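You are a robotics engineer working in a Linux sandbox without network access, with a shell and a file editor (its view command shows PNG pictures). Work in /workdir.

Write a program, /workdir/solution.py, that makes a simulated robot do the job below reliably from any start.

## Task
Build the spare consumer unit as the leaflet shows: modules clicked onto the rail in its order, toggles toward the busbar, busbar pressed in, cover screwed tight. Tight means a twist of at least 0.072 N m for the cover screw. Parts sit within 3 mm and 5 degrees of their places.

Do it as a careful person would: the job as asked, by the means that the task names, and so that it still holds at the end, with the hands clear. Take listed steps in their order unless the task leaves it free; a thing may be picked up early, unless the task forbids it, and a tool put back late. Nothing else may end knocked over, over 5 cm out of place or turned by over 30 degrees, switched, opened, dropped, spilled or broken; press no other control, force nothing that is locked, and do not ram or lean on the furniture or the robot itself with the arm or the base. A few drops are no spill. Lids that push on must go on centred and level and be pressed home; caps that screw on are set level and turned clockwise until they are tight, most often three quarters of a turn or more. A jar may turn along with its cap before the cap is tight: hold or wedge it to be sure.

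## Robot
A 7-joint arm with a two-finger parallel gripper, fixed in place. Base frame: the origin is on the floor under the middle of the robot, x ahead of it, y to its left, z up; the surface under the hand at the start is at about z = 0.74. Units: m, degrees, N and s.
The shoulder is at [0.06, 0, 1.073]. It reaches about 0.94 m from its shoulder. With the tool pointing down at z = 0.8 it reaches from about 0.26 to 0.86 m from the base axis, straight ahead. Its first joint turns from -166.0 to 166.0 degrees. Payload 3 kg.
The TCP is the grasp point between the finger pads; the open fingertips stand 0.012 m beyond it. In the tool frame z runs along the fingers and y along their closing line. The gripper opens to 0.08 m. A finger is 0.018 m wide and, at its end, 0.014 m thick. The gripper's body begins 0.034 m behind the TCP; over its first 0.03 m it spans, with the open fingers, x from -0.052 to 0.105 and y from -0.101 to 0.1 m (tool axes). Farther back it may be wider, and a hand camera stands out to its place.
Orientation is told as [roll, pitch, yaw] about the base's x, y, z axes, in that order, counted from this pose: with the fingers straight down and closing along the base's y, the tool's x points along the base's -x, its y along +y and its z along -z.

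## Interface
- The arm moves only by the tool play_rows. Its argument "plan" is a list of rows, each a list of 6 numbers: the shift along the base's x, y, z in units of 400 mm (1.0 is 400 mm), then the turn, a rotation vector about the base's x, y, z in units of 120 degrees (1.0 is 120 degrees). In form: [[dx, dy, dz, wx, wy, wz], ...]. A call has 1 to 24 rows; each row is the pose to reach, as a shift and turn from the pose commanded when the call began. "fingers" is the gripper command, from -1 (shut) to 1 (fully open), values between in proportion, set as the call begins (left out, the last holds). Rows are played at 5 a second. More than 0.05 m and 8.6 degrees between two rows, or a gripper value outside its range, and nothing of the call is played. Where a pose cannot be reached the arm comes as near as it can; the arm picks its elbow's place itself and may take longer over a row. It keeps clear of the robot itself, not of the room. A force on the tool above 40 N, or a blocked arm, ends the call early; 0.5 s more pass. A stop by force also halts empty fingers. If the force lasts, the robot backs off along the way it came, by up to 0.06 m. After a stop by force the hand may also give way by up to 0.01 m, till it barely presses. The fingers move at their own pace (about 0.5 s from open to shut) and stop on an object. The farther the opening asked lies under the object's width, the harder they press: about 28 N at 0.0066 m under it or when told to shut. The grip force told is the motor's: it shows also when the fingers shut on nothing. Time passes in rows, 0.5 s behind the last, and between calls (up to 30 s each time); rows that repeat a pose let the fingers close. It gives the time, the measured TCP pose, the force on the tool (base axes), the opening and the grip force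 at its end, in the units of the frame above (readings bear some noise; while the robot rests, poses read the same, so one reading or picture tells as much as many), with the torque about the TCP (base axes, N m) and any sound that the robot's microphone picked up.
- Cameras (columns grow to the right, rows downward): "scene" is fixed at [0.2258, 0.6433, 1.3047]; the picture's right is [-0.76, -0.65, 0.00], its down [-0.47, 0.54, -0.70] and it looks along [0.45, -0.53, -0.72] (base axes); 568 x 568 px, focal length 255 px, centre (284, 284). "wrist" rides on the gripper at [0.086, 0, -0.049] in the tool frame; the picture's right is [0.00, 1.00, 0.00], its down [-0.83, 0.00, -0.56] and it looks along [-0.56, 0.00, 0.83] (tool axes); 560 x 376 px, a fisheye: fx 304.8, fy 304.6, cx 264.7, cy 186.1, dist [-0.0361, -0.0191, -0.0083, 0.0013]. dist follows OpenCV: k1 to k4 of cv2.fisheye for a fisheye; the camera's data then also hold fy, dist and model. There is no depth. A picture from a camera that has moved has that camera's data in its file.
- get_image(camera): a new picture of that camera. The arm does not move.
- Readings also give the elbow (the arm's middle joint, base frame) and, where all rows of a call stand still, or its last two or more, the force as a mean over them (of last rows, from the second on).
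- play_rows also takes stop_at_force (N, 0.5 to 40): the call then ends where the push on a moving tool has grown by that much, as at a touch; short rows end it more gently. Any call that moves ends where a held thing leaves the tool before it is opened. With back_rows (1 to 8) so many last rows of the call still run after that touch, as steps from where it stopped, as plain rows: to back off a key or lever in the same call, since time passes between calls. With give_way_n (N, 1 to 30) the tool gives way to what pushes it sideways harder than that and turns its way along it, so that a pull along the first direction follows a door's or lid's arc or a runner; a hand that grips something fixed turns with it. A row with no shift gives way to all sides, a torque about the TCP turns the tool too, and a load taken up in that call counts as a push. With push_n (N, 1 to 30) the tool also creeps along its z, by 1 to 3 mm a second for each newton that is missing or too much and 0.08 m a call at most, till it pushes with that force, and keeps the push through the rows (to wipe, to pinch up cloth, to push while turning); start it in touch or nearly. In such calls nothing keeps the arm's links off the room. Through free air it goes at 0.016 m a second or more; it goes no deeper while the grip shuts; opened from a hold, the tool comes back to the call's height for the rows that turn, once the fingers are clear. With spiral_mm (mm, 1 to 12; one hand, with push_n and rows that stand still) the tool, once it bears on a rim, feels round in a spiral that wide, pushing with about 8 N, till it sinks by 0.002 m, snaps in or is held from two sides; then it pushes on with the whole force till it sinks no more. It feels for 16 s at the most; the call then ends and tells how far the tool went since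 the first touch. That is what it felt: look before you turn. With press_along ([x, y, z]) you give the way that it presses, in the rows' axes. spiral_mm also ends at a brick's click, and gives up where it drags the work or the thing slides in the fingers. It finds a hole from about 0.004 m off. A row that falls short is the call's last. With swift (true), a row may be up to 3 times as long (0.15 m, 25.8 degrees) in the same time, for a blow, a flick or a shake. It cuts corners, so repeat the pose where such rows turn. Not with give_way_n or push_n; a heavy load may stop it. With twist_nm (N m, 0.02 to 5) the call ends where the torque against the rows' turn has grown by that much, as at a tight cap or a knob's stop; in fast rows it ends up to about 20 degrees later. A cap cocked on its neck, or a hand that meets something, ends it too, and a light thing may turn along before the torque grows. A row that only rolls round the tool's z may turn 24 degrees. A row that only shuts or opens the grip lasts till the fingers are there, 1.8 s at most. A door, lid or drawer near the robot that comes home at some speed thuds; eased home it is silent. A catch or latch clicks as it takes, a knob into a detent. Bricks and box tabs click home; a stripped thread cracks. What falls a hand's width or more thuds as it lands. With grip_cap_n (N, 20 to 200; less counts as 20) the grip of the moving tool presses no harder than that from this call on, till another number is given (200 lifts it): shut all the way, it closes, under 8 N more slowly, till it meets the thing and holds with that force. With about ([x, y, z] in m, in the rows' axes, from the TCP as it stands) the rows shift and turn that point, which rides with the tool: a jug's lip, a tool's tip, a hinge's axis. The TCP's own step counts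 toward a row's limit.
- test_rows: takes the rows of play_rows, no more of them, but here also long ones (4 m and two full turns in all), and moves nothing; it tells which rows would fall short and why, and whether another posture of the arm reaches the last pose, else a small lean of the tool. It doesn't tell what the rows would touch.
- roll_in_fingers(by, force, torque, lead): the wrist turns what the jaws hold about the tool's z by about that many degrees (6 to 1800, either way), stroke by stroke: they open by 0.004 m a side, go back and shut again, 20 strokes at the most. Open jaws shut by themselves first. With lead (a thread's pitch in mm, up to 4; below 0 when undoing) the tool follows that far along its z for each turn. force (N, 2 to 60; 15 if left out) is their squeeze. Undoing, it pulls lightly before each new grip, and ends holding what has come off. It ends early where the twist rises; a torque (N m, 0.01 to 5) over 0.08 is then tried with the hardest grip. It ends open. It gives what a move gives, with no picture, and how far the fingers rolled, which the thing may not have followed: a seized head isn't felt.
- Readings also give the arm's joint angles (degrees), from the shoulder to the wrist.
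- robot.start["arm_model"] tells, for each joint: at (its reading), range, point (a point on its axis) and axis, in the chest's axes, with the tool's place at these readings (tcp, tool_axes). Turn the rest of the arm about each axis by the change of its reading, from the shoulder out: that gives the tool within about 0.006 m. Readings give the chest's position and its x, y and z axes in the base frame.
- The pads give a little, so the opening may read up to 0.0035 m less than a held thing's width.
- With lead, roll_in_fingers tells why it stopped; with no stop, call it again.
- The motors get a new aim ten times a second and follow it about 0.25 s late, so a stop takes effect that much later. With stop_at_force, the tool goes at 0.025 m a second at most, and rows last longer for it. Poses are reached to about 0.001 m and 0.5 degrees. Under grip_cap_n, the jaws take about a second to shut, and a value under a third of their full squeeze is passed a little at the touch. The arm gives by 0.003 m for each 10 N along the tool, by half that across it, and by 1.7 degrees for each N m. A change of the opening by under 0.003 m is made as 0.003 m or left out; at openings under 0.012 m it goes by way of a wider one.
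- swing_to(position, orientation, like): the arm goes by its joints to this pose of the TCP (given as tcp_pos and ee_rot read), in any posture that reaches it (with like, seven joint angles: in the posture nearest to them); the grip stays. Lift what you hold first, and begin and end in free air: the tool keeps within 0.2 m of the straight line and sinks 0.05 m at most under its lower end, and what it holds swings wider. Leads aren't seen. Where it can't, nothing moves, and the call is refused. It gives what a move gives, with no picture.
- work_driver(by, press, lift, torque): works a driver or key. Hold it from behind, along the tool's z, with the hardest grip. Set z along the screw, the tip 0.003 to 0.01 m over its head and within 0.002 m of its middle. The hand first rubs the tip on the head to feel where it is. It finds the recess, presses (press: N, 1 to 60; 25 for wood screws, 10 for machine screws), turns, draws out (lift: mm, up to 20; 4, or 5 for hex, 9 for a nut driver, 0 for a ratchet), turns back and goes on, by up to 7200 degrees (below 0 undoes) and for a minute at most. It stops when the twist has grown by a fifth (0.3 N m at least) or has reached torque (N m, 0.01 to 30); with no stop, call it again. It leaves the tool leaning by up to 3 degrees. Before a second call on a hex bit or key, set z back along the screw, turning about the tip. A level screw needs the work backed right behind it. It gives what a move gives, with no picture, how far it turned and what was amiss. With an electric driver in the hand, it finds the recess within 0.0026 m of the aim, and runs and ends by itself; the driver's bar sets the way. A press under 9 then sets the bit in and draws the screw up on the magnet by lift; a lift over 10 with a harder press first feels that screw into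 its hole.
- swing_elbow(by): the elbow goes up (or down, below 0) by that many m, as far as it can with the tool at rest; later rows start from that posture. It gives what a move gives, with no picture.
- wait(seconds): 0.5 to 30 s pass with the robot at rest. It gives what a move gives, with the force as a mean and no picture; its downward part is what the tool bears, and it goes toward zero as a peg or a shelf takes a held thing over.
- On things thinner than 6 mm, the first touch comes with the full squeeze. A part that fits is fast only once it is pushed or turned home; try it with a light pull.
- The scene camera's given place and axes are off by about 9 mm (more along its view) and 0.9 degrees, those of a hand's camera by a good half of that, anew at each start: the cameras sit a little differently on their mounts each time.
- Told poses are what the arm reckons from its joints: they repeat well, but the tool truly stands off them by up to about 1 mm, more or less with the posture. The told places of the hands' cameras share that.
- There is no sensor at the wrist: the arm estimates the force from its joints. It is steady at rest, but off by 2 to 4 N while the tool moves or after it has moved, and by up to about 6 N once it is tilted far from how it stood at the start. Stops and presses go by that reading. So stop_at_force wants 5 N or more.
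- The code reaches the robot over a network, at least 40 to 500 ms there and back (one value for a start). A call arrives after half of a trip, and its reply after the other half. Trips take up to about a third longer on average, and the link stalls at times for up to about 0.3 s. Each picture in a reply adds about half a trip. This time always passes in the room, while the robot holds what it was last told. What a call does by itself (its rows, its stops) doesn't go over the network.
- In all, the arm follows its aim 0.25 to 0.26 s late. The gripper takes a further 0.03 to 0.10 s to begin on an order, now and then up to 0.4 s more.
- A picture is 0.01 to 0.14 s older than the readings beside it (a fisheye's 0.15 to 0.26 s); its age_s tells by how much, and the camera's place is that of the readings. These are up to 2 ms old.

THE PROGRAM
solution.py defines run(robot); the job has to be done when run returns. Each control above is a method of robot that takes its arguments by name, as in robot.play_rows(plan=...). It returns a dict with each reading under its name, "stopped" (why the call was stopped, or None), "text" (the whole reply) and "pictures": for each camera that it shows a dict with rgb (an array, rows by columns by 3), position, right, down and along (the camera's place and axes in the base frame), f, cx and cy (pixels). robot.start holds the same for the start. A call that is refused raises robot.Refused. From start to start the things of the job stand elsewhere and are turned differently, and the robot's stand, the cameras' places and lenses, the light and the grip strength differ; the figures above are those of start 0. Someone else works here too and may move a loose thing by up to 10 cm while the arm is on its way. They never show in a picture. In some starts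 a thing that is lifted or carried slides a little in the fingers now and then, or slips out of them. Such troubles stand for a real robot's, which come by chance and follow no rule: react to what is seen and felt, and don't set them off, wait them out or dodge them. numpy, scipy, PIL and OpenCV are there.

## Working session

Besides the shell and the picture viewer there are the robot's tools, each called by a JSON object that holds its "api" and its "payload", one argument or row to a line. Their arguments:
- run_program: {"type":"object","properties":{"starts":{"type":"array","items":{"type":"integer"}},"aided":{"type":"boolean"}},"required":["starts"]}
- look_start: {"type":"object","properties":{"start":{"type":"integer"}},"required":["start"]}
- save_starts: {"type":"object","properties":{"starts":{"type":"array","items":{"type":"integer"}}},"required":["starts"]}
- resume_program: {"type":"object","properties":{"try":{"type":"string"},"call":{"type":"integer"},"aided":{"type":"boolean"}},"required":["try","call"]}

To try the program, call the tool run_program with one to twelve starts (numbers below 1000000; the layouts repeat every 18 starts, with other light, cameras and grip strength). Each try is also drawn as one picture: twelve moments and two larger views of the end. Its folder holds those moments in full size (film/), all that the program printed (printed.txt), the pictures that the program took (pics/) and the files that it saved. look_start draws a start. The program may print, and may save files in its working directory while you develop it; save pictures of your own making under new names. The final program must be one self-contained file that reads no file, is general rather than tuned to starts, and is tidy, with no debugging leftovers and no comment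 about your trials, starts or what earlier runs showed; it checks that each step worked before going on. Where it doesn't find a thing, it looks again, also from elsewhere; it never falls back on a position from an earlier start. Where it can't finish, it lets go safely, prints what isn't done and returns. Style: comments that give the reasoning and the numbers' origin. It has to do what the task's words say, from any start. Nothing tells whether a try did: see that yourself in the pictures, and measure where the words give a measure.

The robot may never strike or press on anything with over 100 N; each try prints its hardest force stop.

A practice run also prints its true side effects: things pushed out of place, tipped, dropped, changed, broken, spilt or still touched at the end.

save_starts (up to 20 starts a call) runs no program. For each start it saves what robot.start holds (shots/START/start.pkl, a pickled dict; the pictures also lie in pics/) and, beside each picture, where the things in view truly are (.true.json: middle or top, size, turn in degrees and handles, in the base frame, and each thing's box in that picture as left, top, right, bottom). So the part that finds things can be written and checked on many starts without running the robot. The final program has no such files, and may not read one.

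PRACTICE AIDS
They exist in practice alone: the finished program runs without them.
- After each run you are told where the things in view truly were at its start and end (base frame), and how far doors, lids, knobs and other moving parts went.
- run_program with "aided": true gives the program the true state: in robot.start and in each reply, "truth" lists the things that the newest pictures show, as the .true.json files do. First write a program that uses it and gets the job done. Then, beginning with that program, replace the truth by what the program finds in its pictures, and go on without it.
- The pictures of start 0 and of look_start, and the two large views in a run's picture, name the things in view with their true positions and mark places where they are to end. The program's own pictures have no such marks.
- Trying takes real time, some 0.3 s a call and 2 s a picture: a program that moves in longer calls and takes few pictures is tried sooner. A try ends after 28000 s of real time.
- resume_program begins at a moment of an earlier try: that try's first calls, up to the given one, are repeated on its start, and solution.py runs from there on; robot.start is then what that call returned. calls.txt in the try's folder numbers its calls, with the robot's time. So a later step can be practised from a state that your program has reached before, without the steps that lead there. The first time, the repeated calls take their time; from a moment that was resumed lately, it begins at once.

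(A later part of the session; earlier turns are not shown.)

```bash
cd /workdir; cat src/g_hand.py src/h_job.py
```

```text
# ---------------------------------------------------------------------------- taking and putting

TOUCH = 6        # N; the force reading drifts by up to 4 N while the arm moves
# How far a held thing may be off in the tool's frame: the pads centre it and square it up.
HELD = np.array([0.004, 0.0003, 0.004, 0.01, 0.1, 0.01])


def squared_up(in_hand, planned):
    """A part's pose in the tool's frame once the pads have centred it and turned its faces
    parallel to them, which leaves only its shifts along them and its turn between them."""
    error = in_hand @ inverse(planned)
    return shift(error[0, 3], 0, error[2, 3]) @ turn(Y, np.degrees(rotation_between(planned, in_hand)[1])) @ planned


class Hand:
    """Takes parts, carries them and puts them down."""

    def __init__(self, bench):
        self.bench, self.arm = bench, bench.arm
        self.move, self.seen = None, None

    def tool_for(self, where):
        """The tool's pose that puts the held part there."""
        return where @ inverse(self.bench.in_hand)

    @property
    def held_pose(self):
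        return self.arm.pose @ self.bench.in_hand

    def holds(self):
        """The pads give by up to 3.5 mm."""
        return -3.5 * MM < self.arm.opening - self.move.grip.width < 2 * MM

    def check_hold(self):
        if not self.holds():
            raise Trouble(f"the {self.bench.held.name} is not in the fingers")

    def feel(self, goal, force=TOUCH, step=0.003):
        """Goes toward a pose until the tool touches something; tells whether it did. The force
        reading may stop it in free air, so a stop counts only if 2 mm more won't move it."""
        arm, touched = self.arm, False
        way = unit(goal[:3, 3] - arm.aim[:3, 3])
        for _ in range(6):
            stopped = arm.play(arm.line(arm.aim, goal, step), stop_at_force=force)
            arm.aim = here = arm.pose
            if stopped:
                arm.play([pose(2 * MM * way) @ here] * 2)
                touched = (arm.pose - here)[:3, 3] @ way < 0.8 * MM
                arm.play([arm.pose])
            if self.bench.held:
                self.check_hold()
            if touched or not stopped or (goal - arm.pose)[:3, 3] @ way < 0:
                break
        return touched

    def rise(self, height):
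        self.arm.move(shift(z=height) @ self.arm.aim, step=0.015)

    def fetch(self, part, park=False):
        """Ends with the part in a grip in which it can be mounted, or with park, leaves it on
        a free place instead."""
        bench, mover, views = self.bench, part, None
        for _ in range(20):
            views = views or bench.locate(mover)
            anchor = bench.frame if part is bench.driver else bench.base.pose
            goals = [] if park else part.spun(anchor @ part.place)
            move = next_move(self.arm.joints, part, goals, bench.things(), bench.frame)
            if move.part is not mover:
                mover, views = move.part, None
            elif self.take(move, views):
                if move.final:
                    part.place = inverse(anchor) @ move.goal
                    return
                self.put(move.goal)
                if park and mover is part:
                    return
                mover, views = part, None
        raise Trouble(f"the {part.name} can't be brought into a good grip")

    def take(self, move, views):
        """Takes the part, unless a last look from just above shows that the plan is stale."""
        bench, arm, part, grip = self.bench, self.arm, move.part, move.grip
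        part.pose, self.move = move.start, move
        arm.grip(grip.width + 2 * grip.room)
        try:
            bench.travel(shift(z=0.05) @ part.pose @ grip.tool)
        except NoWay:
            part.failures[id(grip)] += 3
            return False
        if not bench.measure(part, views + [bench.snap()]):
            raise Trouble(f"the {part.name} has moved")
        metres, degrees = gap(part.pose, move.start)
        if metres > 3 * MM or degrees > (10 if part.shape is SCREW else 4):
            return False
        self.lower_to(part, grip)
        arm.grip(0)
        if not self.holds():
            raise Trouble(f"the fingers missed the {part.name}")
        bench.held, bench.in_hand = part, squared_up(inverse(arm.pose) @ part.pose, inverse(grip.tool))
        if not part.shape.round:
            self.seen = self.sighting(bench.in_hand)
            if self.seen is None:
                self.let_go()
                raise Trouble(f"the {part.name} isn't in the fingers as planned")
        self.rise(0.03)
        self.check_hold()
        return True

    def lower_to(self, part, grip):
        """Brings the open fingers down round a part. The pictures tell heights only to 1.5 mm,
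        so fingers that are to come nearer to the ground than that feel for it."""
        bench, arm, tool = self.bench, self.arm, part.pose @ grip.tool
        spare = Relief(bench.things(part), bench.frame).clearance(tool, fingers(arm.opening), 0)[0]
        arm.move(shift(z=0.035) @ tool)
        if self.feel(shift(z=-0.004 * (spare < 1.5 * MM)) @ tool, TOUCH + 1, 0.005):
            higher = arm.pose[2, 3] + min(spare, MM) - tool[2, 3]
            if higher > 3 * MM:
                raise Trouble(f"the fingers met something on their way to the {part.name}")
            if spare < 1.5 * MM:
                part.pose = shift(z=higher) @ part.pose
            tool = shift(z=higher) @ tool
        arm.settle(tool)

    def sighting(self, guess, view=None):
        """The held part's pose in the tool's frame as a picture shows it, or None."""
        bench = self.bench
        view, others, tool = view or bench.snap(), bench.things(), self.arm.pose
        fits = []
        for tilt in (0, 0, -6, 6, -14, 14, -25, 25):
            trial = bench.held.placed(tool @ turn(Y, tilt) @ guess)
            if fits:  # it isn't where it was
                slide(trial, [view], others, grid(0.012, 0.001, tool[:3, 0], tool[:3, 2]))
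            share = fit([trial], [view], others, (8, 6, 4, 3, 2, 2), HELD, tool[:3, :3])
            fits.append((share, inverse(tool) @ trial.pose))
            if fits[0][0] > 0.5:
                break
        merit, seen = max(fits, key=lambda f: f[0])
        self.merit = merit
        return seen if merit > 0.3 else None

    def inspect(self):
        """Looks whether the part has slid in the fingers, and gives the view. From so near, a fit
        is off by up to 2 mm along the line of sight, but by the same each time: its change counts."""
        bench = self.bench
        self.check_hold()
        view = bench.snap()
        if bench.held.shape.round:
            return view
        seen = self.sighting(self.seen, view)
        if seen is None:
            raise Trouble(f"it is unclear how the {bench.held.name} sits in the fingers")
        corners = np.array(list(itertools.product(*zip(bench.held.shape.low, bench.held.shape.high))))
        self.slid = np.linalg.norm(carry(seen, corners) - carry(self.seen, corners), axis=1).mean()
        if self.slid > 1.5 * MM:
            bench.in_hand, self.seen = seen @ inverse(self.seen) @ bench.in_hand, seen
        return view

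    def press(self, most):
        """Presses straight down from a touch until something snaps, then eases off. The arm
        springs sideways under load, so the aim gives way to the side force that this makes."""
        arm = self.arm
        snaps, zero = arm.heard["snap"], arm.force
        for depth in [4, 2.5] + [1.5] * 10:
            aside = np.clip((arm.force - zero)[:2], -5, 5) * 0.2 * MM
            arm.play([shift(*aside, -depth * MM) @ arm.aim] * 2)
            if arm.heard["snap"] > snaps or arm.force[2] > most:
                break
        arm.play([arm.pose] * 2)
        return arm.heard["snap"] > snaps

    def touch(self, point, yaw):
        """Feels for a point from above with the shut fingers; gives how much higher it is."""
        tool = tool_pose(point + FINGERTIP * Z, yaw)
        self.arm.grip(0)
        self.bench.travel(shift(z=0.015) @ tool)
        self.feel(shift(z=-0.008) @ tool, step=0.002)
        return self.arm.pose[2, 3] - tool[2, 3]

    def poke(self, point, yaw, most):
        """Presses on a point from above with the shut fingers."""
        if self.touch(point, yaw) > -5 * MM:
            self.press(most)
        self.rise(0.02)

    def let_go(self):
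        part = self.bench.held
        part.pose = self.held_pose
        self.arm.grip(self.move.grip.width + 2 * self.move.grip.room)
        self.bench.held = None
        self.rise(0.05)

    def put(self, where, inspect=True):
        """Sets the held part down on a free place."""
        self.bench.travel(shift(z=0.03) @ self.tool_for(where))
        if inspect:
            self.inspect()
        tool = self.tool_for(where)
        self.arm.move(shift(z=0.028) @ tool)
        self.feel(shift(z=-0.005) @ tool)
        self.let_go()

    def free(self):
        """After trouble: ends with empty fingers well above the bench. A part that is still
        held is set down; one that has slipped out is looked for."""
        bench, arm, move = self.bench, self.arm, self.move
        arm.play([arm.pose] * 2)
        arm.aim = arm.pose
        if move:
            move.part.failures[id(move.grip)] += 1
        if bench.held and self.holds():
            planner = Planner(arm.joints, bench.held, bench.things(), bench.frame)
            places = [move.start] + planner.free_places()
            costs = planner.costs(places)[:, [grip is move.grip for grip in bench.held.grips]]
            try:
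                self.put(places[costs.argmin()], inspect=False)
            except Trouble:
                arm.aim = arm.pose
                if bench.held and self.holds():
                    self.feel(shift(z=bench.frame[2, 3] + BENCH - arm.pose[2, 3]) @ arm.pose, step=0.005)
                    self.let_go()
        lost, last_seen = bench.held, bench.held and bench.held.placed(self.held_pose).middle
        bench.held = self.move = None
        if arm.opening > 2 * MM and arm.reply["finger_force"] > 5:  # they have shut on something unplanned
            arm.grip(arm.opening + 0.008)
        if bench.frame is not None:
            arm.play(arm.line(arm.aim, shift(z=max(0, bench.frame[2, 3] + 0.14 - arm.aim[2, 3])) @ arm.aim, 0.015))
            arm.aim = arm.pose
        if lost:
            bench.search(lost, last_seen)


# ---------------------------------------------------------------------------- the job

def spots(reach_x, reach_y, step):
    """Offsets that fill an ellipse, from its middle outward."""
    offsets = grid(max(reach_x, reach_y), step)[:, :2]
    sizes = np.hypot(*(offsets / (reach_x, reach_y)).T)
    return offsets[np.argsort(sizes, kind="stable")[:np.sum(sizes <= 1)]]


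class Job:
    """The leaflet's steps."""

    def __init__(self, hand):
        self.hand, self.bench, self.arm = hand, hand.bench, hand.arm
        self.miscount = 0

    def tool(self, x=0.0, y=0.0, z=0.0):
        """The tool's pose that holds the part so many mm off its place."""
        return self.hand.tool_for(self.bench.base.pose @ pose(np.array([x, y, z]) * MM) @ self.bench.held.place)

    def height(self):
        """How many mm over its place the held part is."""
        return (self.arm.pose[2, 3] - self.tool()[2, 3]) / MM

    def hover(self, *offset):
        """Carries the part over its place, and looks how it sits and where the unit is."""
        self.bench.travel(self.tool(*offset))
        self.bench.align(self.hand.inspect())

    def leave(self):
        """Lets go of a part that is in its place."""
        part = self.bench.held
        self.hand.let_go()
        part.pose, part.mounted = self.bench.base.pose @ part.place, True

    def attempt(self, step, *arguments):
        """Tries a step until it has worked; after trouble the hand is freed and looks anew."""
        for tries_left in reversed(range(6)):
            try:
                return step(*arguments)
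            except Trouble:
                self.hand.free()
                if not tries_left:
                    raise

    def rescue(self, screw):
        """A screw that lies where the finished unit would keep the hand out is moved first."""
        bench = self.bench
        if screw.pose is not None:
            unit = [part.placed(bench.base.pose @ part.place) for part in (*bench.modules, bench.cover)]
            planner = Planner(self.arm.joints, screw, unit + [bench.base, bench.board, bench.leaflet], bench.frame)
            if planner.costs(screw.spun(screw.pose)).min() > 4:
                self.hand.fetch(screw, park=True)

    def mount_module(self, module):
        hand, bench, arm = self.hand, self.bench, self.arm
        hand.fetch(module)
        # Brushing a neighbour pops it off the rail. So where there is room the module comes down
        # 3 mm beside it, closes up just above the rail's end stops, and tries from the far side inward.
        later = bench.modules[bench.modules.index(module) + 1:]
        beside, first = (3, 0.4) if not later else (0, 0) if later[0].mounted else (3, 1)
        self.hover(0, beside, 80)
        arm.move(self.tool(0, beside, 78))
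        if hand.feel(self.tool(0, beside, 14), step=0.005):
            raise Trouble(f"the {module.name} met something on its way to the rail")
        for x, y in ((0, 0), (0, -0.6), (-1, 0), (1, 0), (0, -1.2), (0, 0.8), (-1, -0.8), (1, -0.8), (-2, 0), (2, 0)):
            arm.settle(self.tool(x + 0.5, first + y, 13))
            hand.feel(self.tool(x + 0.5, first + y, -3), step=0.002)
            if self.height() < 3.5 and hand.press(30):
                return self.leave()
        raise Trouble(f"the {module.name} doesn't click onto the rail")

    def check_catches(self):
        """Counts by ear whether all that has clicked still holds. A module that has popped off
        is pressed on again; one that has left its place counts as loose again."""
        bench = self.bench

        def mounted():
            return [part for part in (*bench.modules, bench.busbar) if part.mounted]

        def missing():
            return len(mounted()) - self.arm.catches - self.miscount

        if missing() > 0 and not bench.busbar.mounted:
            views = [bench.look(bench.base.middle, 0.24, bench.heading + yaw, 62) for yaw in (-30, 40)]
            bench.align(views[-1])
            for module in mounted():
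                trial = module.placed(module.pose)
                merit = fit([trial], views, bench.things(module), (6, 4, 3, 2, 1.5))
                metres, degrees = gap(trial.pose, module.pose)
                if metres > 3.5 * MM or degrees > 5 or merit * colour_match(trial, views, bench.things(module)) < 0.15:
                    module.pose, module.mounted = trial.pose, False
        for module in reversed(bench.modules):
            if module.mounted and missing() > 0:
                # Clear of the toggle; the shut fingers are 18 mm wide along the rail.
                self.hand.poke(carry(module.pose, (0.009, 0, 0.068)), bench.heading + 90, 24)
        self.miscount += missing()

    def mount_busbar(self):
        hand, bench, arm, busbar = self.hand, self.bench, self.arm, self.bench.busbar
        hand.fetch(busbar)
        self.hover(0, 0, 42)
        if hand.feel(self.tool(0, 0, 13), step=0.004):
            raise Trouble("the busbar met something on its way to the modules")
        # The prongs have 0.7 mm to spare in the modules' slot, and are 8.8 mm long.
        for x in (0, -0.8, 0.8, -1.6, 1.6, -2.4, 2.4, -3.2, 3.2):
            arm.settle(self.tool(x, 0, 12))
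            hand.feel(self.tool(x, 0, -2), step=0.002)
            if self.height() < 6:
                break
        else:
            raise Trouble("the busbar's prongs don't find their slot")
        snaps = arm.heard["snap"]
        self.leave()
        hand.poke(carry(busbar.pose, (0, 0, 0.0258)), bench.heading, 35)
        if arm.heard["snap"] == snaps:
            busbar.mounted = False
            raise Trouble("the busbar doesn't snap in")

    def mount_cover(self):
        hand, bench, arm = self.hand, self.bench, self.arm
        # The cover in the hand will hide the base.
        bench.align(bench.look(bench.base.middle, 0.25, bench.heading + 45, 75))
        hand.fetch(bench.cover)
        bench.travel(self.tool(0, 0, 58))
        hand.inspect()
        arm.move(self.tool(0, 0, 56))
        hand.feel(self.tool(0, 0, 10), step=0.004)
        for x, y in spots(2, 2, 0.7):
            arm.settle(self.tool(x, y, max(9, self.height() + 2)))
            hand.feel(self.tool(x, y, -4), step=0.002)
            if self.height() < 3:
                hand.press(15)
                return self.leave()
        raise Trouble("the cover doesn't go on")

    def set_screw(self, screw):
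        """Stands a screw in its hole. Held by a corner of the fingers it would be turned aside
        if it were dragged, so it pecks for the hole, which leaves it 0.5 mm."""
        hand, bench, arm = self.hand, self.bench, self.arm
        hand.fetch(screw)
        self.hover(0, 0, 50)
        arm.move(self.tool(7, 0, 13), step=0.02)
        hand.feel(self.tool(7, 0, 0), step=0.002)
        level = self.height()  # with its tip on the cover: 5 as planned
        if not 2.5 < level < 9:
            raise Trouble("the screw doesn't sit in the fingers as planned")
        # The pads centre it, so it is the less sure along them.
        along = bearing(np.cross(self.tool()[:3, 1] @ bench.base.pose[:3, :3], Z))
        for spot in spots(3.6, 1.5, 0.7):
            x, y, _ = carry(turn(Z, along), (*spot, 0))
            over, down = (self.tool(x, y, level + z) for z in (2.5, -1.6))
            arm.play([shift(z=over[2, 3] - arm.aim[2, 3]) @ arm.aim] * 2 + [over] * 3 + [down] * 2)
            hand.check_hold()
            if self.height() < level - 0.9:
                break
        else:
            raise Trouble("the screw doesn't find its hole")
        hand.feel(self.tool(x, y, level - 9), step=0.002)
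        if self.height() > level - 2.5:
            raise Trouble("the screw sticks in the mouth of its hole")
        hand.rise(0.5 * MM)
        self.leave()
        # It drops on until its thread meets the post's, with the head's top 8.5 mm over the cover.
        screw.pose = shift(z=-0.0045) @ screw.pose
        higher = hand.touch(screw.pose[:3, 3], bench.heading + 90 * np.sign(-screw.place[1, 3]))
        hand.rise(0.02)
        if abs(higher) > 2.5 * MM:
            screw.mounted = False
            raise Trouble("the screw doesn't stand in its hole")
```

```bash
cd /workdir; cat dev/hooks.py; echo ------; cat dev/t5.py; echo ------; cat dev/t9.py; echo ------; cat dev/t10.py; echo -----; cat dev/off.py; cat dev/v1.py
```

```text
# ---- development hooks
import pickle, time
_count = [0]
_B = [None]
def _saving_snap(self):
    _B[0] = self
    r = self.arm.listen(self.arm.robot.get_image(camera="wrist")); picture = r["pictures"]["wrist"]
    if r.get('heard'): log('heard in get_image', r['heard'])
    _count[0] += 1
    p = {k: v for k, v in picture.items() if k != 'rgb'}
    p['jpg'] = cv2.imencode('.jpg', np.asarray(picture['rgb']), [cv2.IMWRITE_JPEG_QUALITY, 98, cv2.IMWRITE_JPEG_SAMPLING_FACTOR, cv2.IMWRITE_JPEG_SAMPLING_FACTOR_444])[1]
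    pickle.dump(dict(pic=p, tool=self.arm.pose, opening=self.arm.opening, mount=self.mount.error, white=self.mount.white, base=self.base.pose,
                     clock=self.arm.reply['clock'], leaflet=self.leaflet.pose, board=self.board.pose,
                     held=self.held and (self.loose + self.screws).index(self.held), in_hand=self.in_hand,
                     things=[(t.name, t.pose, t.mounted) for t in self.loose + self.screws]), open(f'v{_count[0]:03d}.pkl', 'wb'))
    view = View(picture, self.arm.pose, self.arm.opening, self.mount); view.number = _count[0]
    return view
Bench.snap = _saving_snap
_logf = open('log.txt', 'w')
def log(*a):
    b = _B[0]
    print(f"[{b.arm.reply['clock']:.0f}s v{_count[0]}]" if b else '', *a, file=_logf, flush=True)
def tell(p, shape=None):
    if p is None: return 'none'
    l = inverse(_B[0].frame) @ p; m = (carry(l, shape.middle) if shape else l[:3, 3]) * 1000
    return f"({m[0]:.1f},{m[1]:.1f},{m[2]:.1f}) up{np.round(l[2,:3],2).tolist()} yaw{bearing(l[:3,0] if abs(l[2,0])<.7 else l[:3,1]):.1f}"
def telltool(p):
    t = inverse(_B[0].frame) @ p
    return f"({t[0,3]*1e3:.1f},{t[1,3]*1e3:.1f},{t[2,3]*1e3:.1f}) y{wrap(tool_yaw(t)):.0f} p{np.degrees(np.arcsin(t[2,0])):.0f}"
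def wrapf(owner, name, after):
    f = getattr(owner, name) if owner else globals()[name]
    def g(*a, **k):
        try: r = f(*a, **k)
        except Trouble as e:
            log(name, 'TROUBLE', e); raise
        after(r, *a, **k); return r
    setattr(owner, name, g) if owner else globals().__setitem__(name, g)
def _mv(m, *a):
    log('move', m.part.name, tell(m.start, m.part.shape), telltool(m.start @ m.grip.tool), '->', tell(m.goal, m.part.shape), telltool(m.goal @ m.grip.tool), f'w{m.grip.width*1e3:.0f} cost {m.cost:.1f}', 'FINAL' * m.final)
wrapf(None, 'next_move', _mv)
wrapf(None, 'find', lambda r, t, *a: log('find', t.name, round(r[0], 2), tell(r[1], t.shape)))
_measure = measure
def measure(t, views, *a):
    r = _measure(t, views, *a)
    if len(views) <= 2 and (len(views) == 2 or r < 0.3): log('  measure', t.name, len(views), round(r, 2), tell(t.pose, t.shape))
    return r
wrapf(Bench, 'review', lambda r, *a: r and log('gone', [t.name for t in r]))
wrapf(Hand, 'take', lambda r, h, *a: log('take', r, 'w', h.arm.opening))
wrapf(Hand, 'feel', lambda r, h, *a, **k: log('  feel', r, tell(h.held_pose) if h.bench.held else telltool(h.arm.pose), 'F', h.arm.force))
_inspect = Hand.inspect
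def _ins(h, *a, **k):
    old = h.bench.in_hand
    try: return _inspect(h, *a, **k)
    finally:
        d = h.bench.in_hand @ inverse(old)
        log('inspect', round(getattr(h, 'merit', 0), 2), 'slid', round(getattr(h,'slid',0)*1e3,1), np.round(d[:3, 3] * 1e3, 1), np.round(np.degrees(rotation_between(old, h.bench.in_hand)), 1))
Hand.inspect = _ins
def _play(r, arm, *a, **k):
    extra = [l for l in arm.reply['text'].split('\n') if not l.startswith(('clock','tcp_pos','ee_rot','force:','ft_torque','gripper_width','finger_force','joint','elbow','chest','mean force')) and 'as much as was asked' not in l and not l.startswith('stops so far')]
    if extra: log('    !', ' / '.join(extra)[:300], 'F', arm.force, 'w', arm.opening, 'q', arm.reply['joint angles'] if 'snap' not in extra[0] else '')
wrapf(Arm, 'play', _play)
wrapf(Arm, 'call', _play)
wrapf(Arm, 'move', lambda *a, **k: None)
wrapf(Hand, 'sighting', lambda r, h, *g: r is not None and log('  sighting', round(h.merit, 2), np.round((r @ inverse(h.bench.in_hand))[:3, 3] * 1e3, 1), np.round(np.degrees(rotation_between(h.bench.in_hand, r)), 1)))
wrapf(Hand, 'press', lambda r, h, *a: log('  press', r, tell(h.held_pose) if h.bench.held else telltool(h.arm.pose), 'F', h.arm.force))
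def resume(robot, run, n):
    """state of an earlier try at its picture n"""
    start = robot.start
    robot.start = {**pickle.load(open(f"/workdir/shots/{int(run.split('start')[1]) % 18}/start.pkl", 'rb'))}
    arm = Arm(robot); b = Bench(arm); robot.start = start; arm._note(start); arm.aim = arm.pose
    d = pickle.load(open(f'/workdir/runs/{run}/v{n:03d}.pkl', 'rb'))
    b.mount.error = d['mount']; b.mount.white = d['white']; b.base.pose = d['base']; b.board.pose = d.get('board', d['base']); b.leaflet.pose = d['leaflet']
    for t, (nm, p, m) in zip(b.loose + b.screws, d['things']): t.pose, t.mounted = p, m
    _B[0] = b
    return arm, b, Hand(b)
def _reaches(self, goals):
    try: t = self.robot.test_rows(plan=self._rows(goals))["text"]
    except self.robot.Refused as e: t = 'refused ' + str(e)
    if 'every row is in reach' not in t: log('    test', telltool(goals[-1]), t[:200].replace('\n', ' / '), np.round(self.reply['joint angles']).tolist())
    return 'every row is in reach' in t
Arm.reaches = _reaches
wrapf(Hand, 'free', lambda *a: log('freed'))
wrapf(Bench, 'travel', lambda r, b, *a: (abs(b.arm.reply['joint angles'][4]) > 90 or abs(b.arm.reply['joint angles'][2]) > 60) and log('    posture', np.round(b.arm.reply['joint angles']).tolist()))
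for _n in ('mount_module', 'mount_busbar', 'mount_cover', 'set_screw'): wrapf(Job, _n, lambda r, j, *a, n=_n: log('DONE', n, *[t.name for t in a], 'catches', j.arm.catches))
for _n in ('rescue', 'check_catches'): wrapf(Job, _n, lambda *a: None)
wrapf(CloseUps, 'screw', lambda r, c: log('  screw', len(c.views), round(r[0], 2), tell(r[1], SCREW)))
wrapf(Bench, 'align', lambda r, b, v: log('  align', tell(b.base.pose)))
wrapf(Hand, 'touch', lambda r, *a: log('  touch', round(r * 1e3, 1)))
wrapf(Hand, 'lower_to', lambda r, h, p, g: log('  lowered', tell(p.pose, p.shape), telltool(h.arm.pose)))
_height = Job.height
def _h(j):
    r = _height(j)
    if j.bench.held.shape is SCREW: log('    tip', (carry(inverse(j.bench.base.pose) @ j.hand.held_pose, (0, 0, -.018)) * 1e3).round(1), j.arm.force, j.arm.opening)
    return r
Job.height = _h
------


def run(robot):
    arm = Arm(robot); b = Bench(arm); hand = Hand(b); job = Job(hand)
    try:
        b.get_to_know()
        log('mount', (b.mount.error*1000).round(1), 'base', b.frame[:3,3].round(4), round(b.heading,2), 'leaflet', tell(b.leaflet.pose), 'specks', [np.round(carry(inverse(b.frame), s)*1e3).tolist() for s in b.specks])
        for m in b.modules:
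            job.attempt(job.mount_module, m)
            log('MOUNTED', m.name)
        b.look(b.at(z=.05), .25, b.heading, 70)
        job.attempt(job.mount_busbar); log('MOUNTED busbar')
        b.look(b.at(z=.05), .25, b.heading, 70)
        job.attempt(job.mount_cover); log('MOUNTED cover')
        b.look(b.at(z=.05), .25, b.heading, 70)
    except Trouble as e:
        print('TROUBLE', e)
    print(sum(m.mounted for m in b.loose), 'mounted', 'cpu', round(time.process_time()), 'clock', arm.reply['clock'])
    import resource; print('MB', resource.getrusage(resource.RUSAGE_SELF).ru_maxrss // 1000)
------


def run(robot):
    arm, b, hand = resume(robot, '013_start9', 29)
    b.cover.pose = b.frame @ b.cover.place; b.cover.mounted = True
    print('w', arm.opening)
    if arm.opening < 0.01: arm.grip(0.014)
    arm.move(shift(z=0.08) @ arm.aim, step=0.02)
    arm.grip(0.05)
    tool = b.frame @ tool_pose((-0.115, -0.215, 0.015), 90, 30)
    b.travel(shift(z=0.05) @ tool)
    print('feel', hand.feel(tool, 8, 0.005)); arm.settle(tool)
    arm.grip(0); print('w', arm.opening, arm.reply['finger_force'])
    arm.move(shift(z=0.12) @ tool, step=0.015)
    T = np.array([-0.1698, -0.1677, 0.006]); L = 0.182
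    def on_arc(phi, back=0.0): return b.frame @ tool_pose(T + L * np.array([0, np.sin(np.radians(phi)), np.cos(np.radians(phi))]) + back * Y, 90)
    arm.move(shift(z=0.04) @ on_arc(60, 0.012), step=0.02)
    arm.move(on_arc(60, 0.012), step=0.01)
    print(arm.play([on_arc(phi) for phi in (*range(60, -1, -3), 0, 0)]), arm.opening)
    arm.move(b.frame @ shift(y=0.01, z=0.1) @ inverse(b.frame) @ arm.aim, step=0.02); b.snap()
    def at(x, y, z): return b.frame @ tool_pose((x, y, z + L), 0)
    arm.move(at(-0.03, POST_Y, 0.11))
    arm.settle(at(-0.03, POST_Y, 0.082)); b.snap()
    print('touch', hand.feel(at(-0.03, POST_Y, 0.06), 5, 0.002), telltool(arm.pose), arm.force); b.snap()
    L = (inverse(b.frame) @ arm.pose)[2, 3] - 0.072
    hand.rise(0.02)
    arm.settle(at(0, POST_Y, 0.072 + 0.009 + 0.005)); b.snap()
    r = arm.call('work_driver', by=720, press=10, lift=4, torque=0.1); print(r['text']); print({k: v for k, v in r.items() if k not in ('text', 'pictures')}); b.snap()
    print(telltool(arm.pose), L)
------


def find_tip(view, guess):
    angles = np.radians(np.r_[np.arange(-90, 91, 15), [-90, 90] * 4])
    outward = np.stack([np.cos(angles), np.sin(angles), 0 * angles], 1) * MM
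    back = np.r_[[4.5] * 13, np.repeat((8, 12, 16, 20), 2)][:, None] * MM * Z
    spots = guess + grid(0.012, 0.0003)
    inside, outside = (np.log(view.sample(view.rgb, view.project(carry(view.tool, spots[:, None] - back + r * outward))).mean(-1) + 4)
                       for r in (1.8, 3.8))
    merit = (outside - inside).mean(1)
    return merit.max(), spots[merit.argmax()]
def run(robot):
    arm, b, hand = resume(robot, '013_start9', 29)
    tip = np.array([0, 0, 0.1789]); hole = np.array([0, POST_Y])
    def at(z, yaw, xy=None): return b.frame @ tool_pose((*(hole if xy is None else xy), z), yaw) @ pose(-tip)
    def tipz(): return round(carry(inverse(b.frame) @ arm.pose, tip)[2] * 1e3, 2)
    def yaw(): return wrap(tool_yaw(arm.pose) - b.heading)
    mid = arm.reply['joint angles'][6] - arm.joints.limits[6].mean()
    hi, lo = mid + 135, mid - 135
    z = 0.0777
    arm.move(at(0.095, 0), *[at(0.095, a, (-.042, .105)) for a in np.linspace(0, hi, 8)], at(0.08, hi, (-.042, .105)))
    v = b.snap(); m, tip = find_tip(v, tip)
    cover = Thing('c', COVER, b.frame @ b.cover.place)
    print(fit([cover], [v], [Thing('d', DRIVER, v.tool @ pose(tip) @ turn(X, 180))], (4, 3, 2, 1.5, 1.5), RESTING), m, tip)
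    hole = carry(inverse(b.frame) @ cover.pose, (0, POST_Y, 0))[:2]; print(hole)
    hand.rise(0.012); arm.move(at(0.09, hi))
    for k in range(11):
        arm.move(at(z + 0.005, hi))
        miss = carry(at(z + 0.005, hi), tip) - carry(arm.pose, tip)
        goal = pose(miss - 0.011 * Z) @ arm.pose
        hand.feel(goal, 6, 0.002); z00 = tipz()
        start = shift(z=-0.0025) @ arm.aim
        arm.play([start] * 3); z0 = tipz(); f0 = arm.force[2]
        def rolled(a): return start @ pose(tip) @ turn(Z, a) @ pose(-tip) @ shift(z=a / 360 * 0.0008)
        if k == 8:
            out = []; w0 = arm.opening; arm.play([rolled(a) for a in np.arange(1, 9) * 11.25])
            for a in np.arange(96, 271, 6):
                arm.play([rolled(a)] * 2)
                t = arm.reply['ft_torque'][2]; v = b.snap()
                out.append(f"{a:.0f}:v{v.number} {wrap(tool_yaw(arm.pose) - tool_yaw(arm.aim)):.1f}/{tipz():.1f}/{t:.2f}/{arm.force[2]:.0f}/w{arm.opening*1e3:.1f}{arm.reply.get('heard') or ''}")
                if arm.reply.get('heard') or abs(arm.opening - w0) > 0.0013: break
            print(*out, sep='\n'); return
        else:
            s = arm.play([rolled(a) for a in np.arange(1, 25) * 11.25])
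            print(k, miss.round(4), z00, z0, f0, tipz(), s, arm.opening); b.snap()
        z = tipz() * MM
        arm.move(shift(z=0.008) @ arm.aim, step=0.003); b.snap()
        arm.play([arm.aim @ turn(Z, -a) for a in np.arange(18, 271, 18)]); b.snap()
    b.snap()
-----
"""offline access to the library and to saved views"""
import glob, pickle, sys, time
exec(''.join(open(f).read() for f in sorted(glob.glob('/workdir/src/[a-z]_*.py'))))
from vw import mosaic
def loadv(path, mount=None):
    d = pickle.load(open(path, 'rb')); p = dict(d['pic']); p['rgb'] = cv2.imdecode(p['jpg'], 1)
    if mount is None: mount = Mount(); mount.error = d['mount']
    v = View(p, d['tool'], d['opening'], mount); v.d = d; v.raw = p['rgb']; return v
def draw(v, things, sc=1.5, others=(), crop=None, color=(255,0,255)):
    im = cv2.resize(v.raw, None, fx=sc, fy=sc, interpolation=cv2.INTER_CUBIC); U=[]
    for t in things:
        if t.pose is None: continue
        uv = v.outline(t, [o for o in (*others,*things) if o is not t and o.pose is not None])[1]; U.append(uv)
        for u in (uv+.5)*sc-.5: cv2.circle(im,(int(u[0]*16),int(u[1]*16)),9,color,-1,cv2.LINE_AA,4)
    if crop and U and len(U:=np.vstack(U)):
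        a=np.maximum(U.min(0)-crop,0)*sc; b=(U.max(0)+crop)*sc; im=im[int(a[1]):int(b[1]),int(a[0]):int(b[0])]
    return np.ascontiguousarray(im[::-1, ::-1])

def loadrun(k, first=-17, last=None):
    fs = sorted(glob.glob(f'/workdir/data/{k}/v*.pkl'))
    d = pickle.load(open(fs[-1], 'rb')); m = Mount(); m.error = d['mount']
    return [loadv(f, m) for f in fs[first:last]], d['base']

def setwhite(views, B):
    base = Thing('base', BASE, B); w = []
    for v in views:
        px, pa = v.faces(base, ()); w.append(v.sample(v.rgb, v.project(px[pa == 'white'])))
    w = np.vstack(w); w = w[w.max(1) < 248]
    views[0].mount.white = np.median(w / w[:, 1:2], 0) * np.percentile(w[:, 1], 80)
def tell(t, B):
    if t.pose is None: return 'none'
    l = inverse(B) @ t.pose; m = carry(l, t.shape.middle) * 1000
    return f"({m[0]:.1f},{m[1]:.1f},{m[2]:.1f}) up{np.round(l[2,:3],2).tolist()} yaw{bearing(l[:3,0] if abs(l[2,0])<.7 else l[:3,1]):.0f}"

S={n:module_shape(*a) for n,a in dict(red=(1,'red','black'),green=(1,'green','black'),blue=(1,'blue','black'),yellow=(1,'yellow','black'),main=(2,'white','red'),safety=(2,'grey','black'),blank=(1,'black',None)).items()}
S.update(cover=COVER,driver=DRIVER,busbar=BUSBAR,base=BASE,board=BOARD,leaflet=LEAFLET,screw=SCREW)
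def loadworld(k):
    views,B=loadrun(k,-17,None); th,e,w=pickle.load(open(f'/workdir/data/things{k}.pkl','rb'))
    views[0].mount.error=e; views[0].mount.white=w
    return views,[Thing(n,S[n],p) for n,p in th],th[0][1]
def joints(k): return Joints(pickle.load(open(f'/workdir/shots/{k}/start.pkl','rb')))
def tellmove(m,B,shape):
    if m is None: return None
    def one(p):
        t=inverse(B)@p@m.grip.tool
        return f"{tell(Thing('',shape,p),B)} tool yaw {wrap(tool_yaw(t)):.0f} pitch {np.degrees(np.arcsin(t[2,0])):.0f}"
    return f"{one(m.start)} -> {one(m.goal)} w{m.grip.width*1000:.0f} {'FINAL' if m.final else ''}"

class FakeArm:
    def __init__(s,k=0):
        s.robot=type('R',(),{})(); s.robot.start=pickle.load(open(f'/workdir/shots/{k}/start.pkl','rb'))
        s.joints=Joints(s.robot.start); s.pose=s.aim=read_pose(s.robot.start); s.opening=.08; s.reply=s.robot.start
def loadstate(run,n):
    """bench as it was at picture n of a run, and the picture"""
    k=int(run.split('start')[1])%18
    d=pickle.load(open(f'/workdir/runs/{run}/v{n:03d}.pkl','rb'))
    b=Bench(FakeArm(k)); b.mount.error=d['mount']; b.mount.white=d['white']; b.base.pose=d['base']; b.board.pose=d.get('board',d['base']); b.leaflet.pose=d['leaflet']
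    for t,(nm,p,m) in zip(b.loose+b.screws,d['things']): t.pose,t.mounted=p,m
    b.in_hand=d['in_hand']; b.arm.pose=b.arm.aim=d['tool']; b.arm.opening=d['opening']
    if d['held'] is not None: b.held=(b.loose+b.screws)[d['held']]
    return b,loadv(f'/workdir/runs/{run}/v{n:03d}.pkl',b.mount)
# ./o v1.py RUN cols scale n...   plain pictures
from off import *
run,cols,sc=sys.argv[1],int(sys.argv[2]),float(sys.argv[3])
ims=[]
for n in sys.argv[4:]:
    v=loadv(f'/workdir/runs/{run}/v{int(n):03d}.pkl'); im=np.ascontiguousarray(cv2.resize(v.raw,None,fx=sc,fy=sc,interpolation=cv2.INTER_AREA if sc<1 else cv2.INTER_CUBIC)[::-1,::-1])
    cv2.putText(im,n,(5,20),0,.7,(0,255,0),2); ims.append(im)
mosaic(ims,cols,'/workdir/pics/a.png')
```

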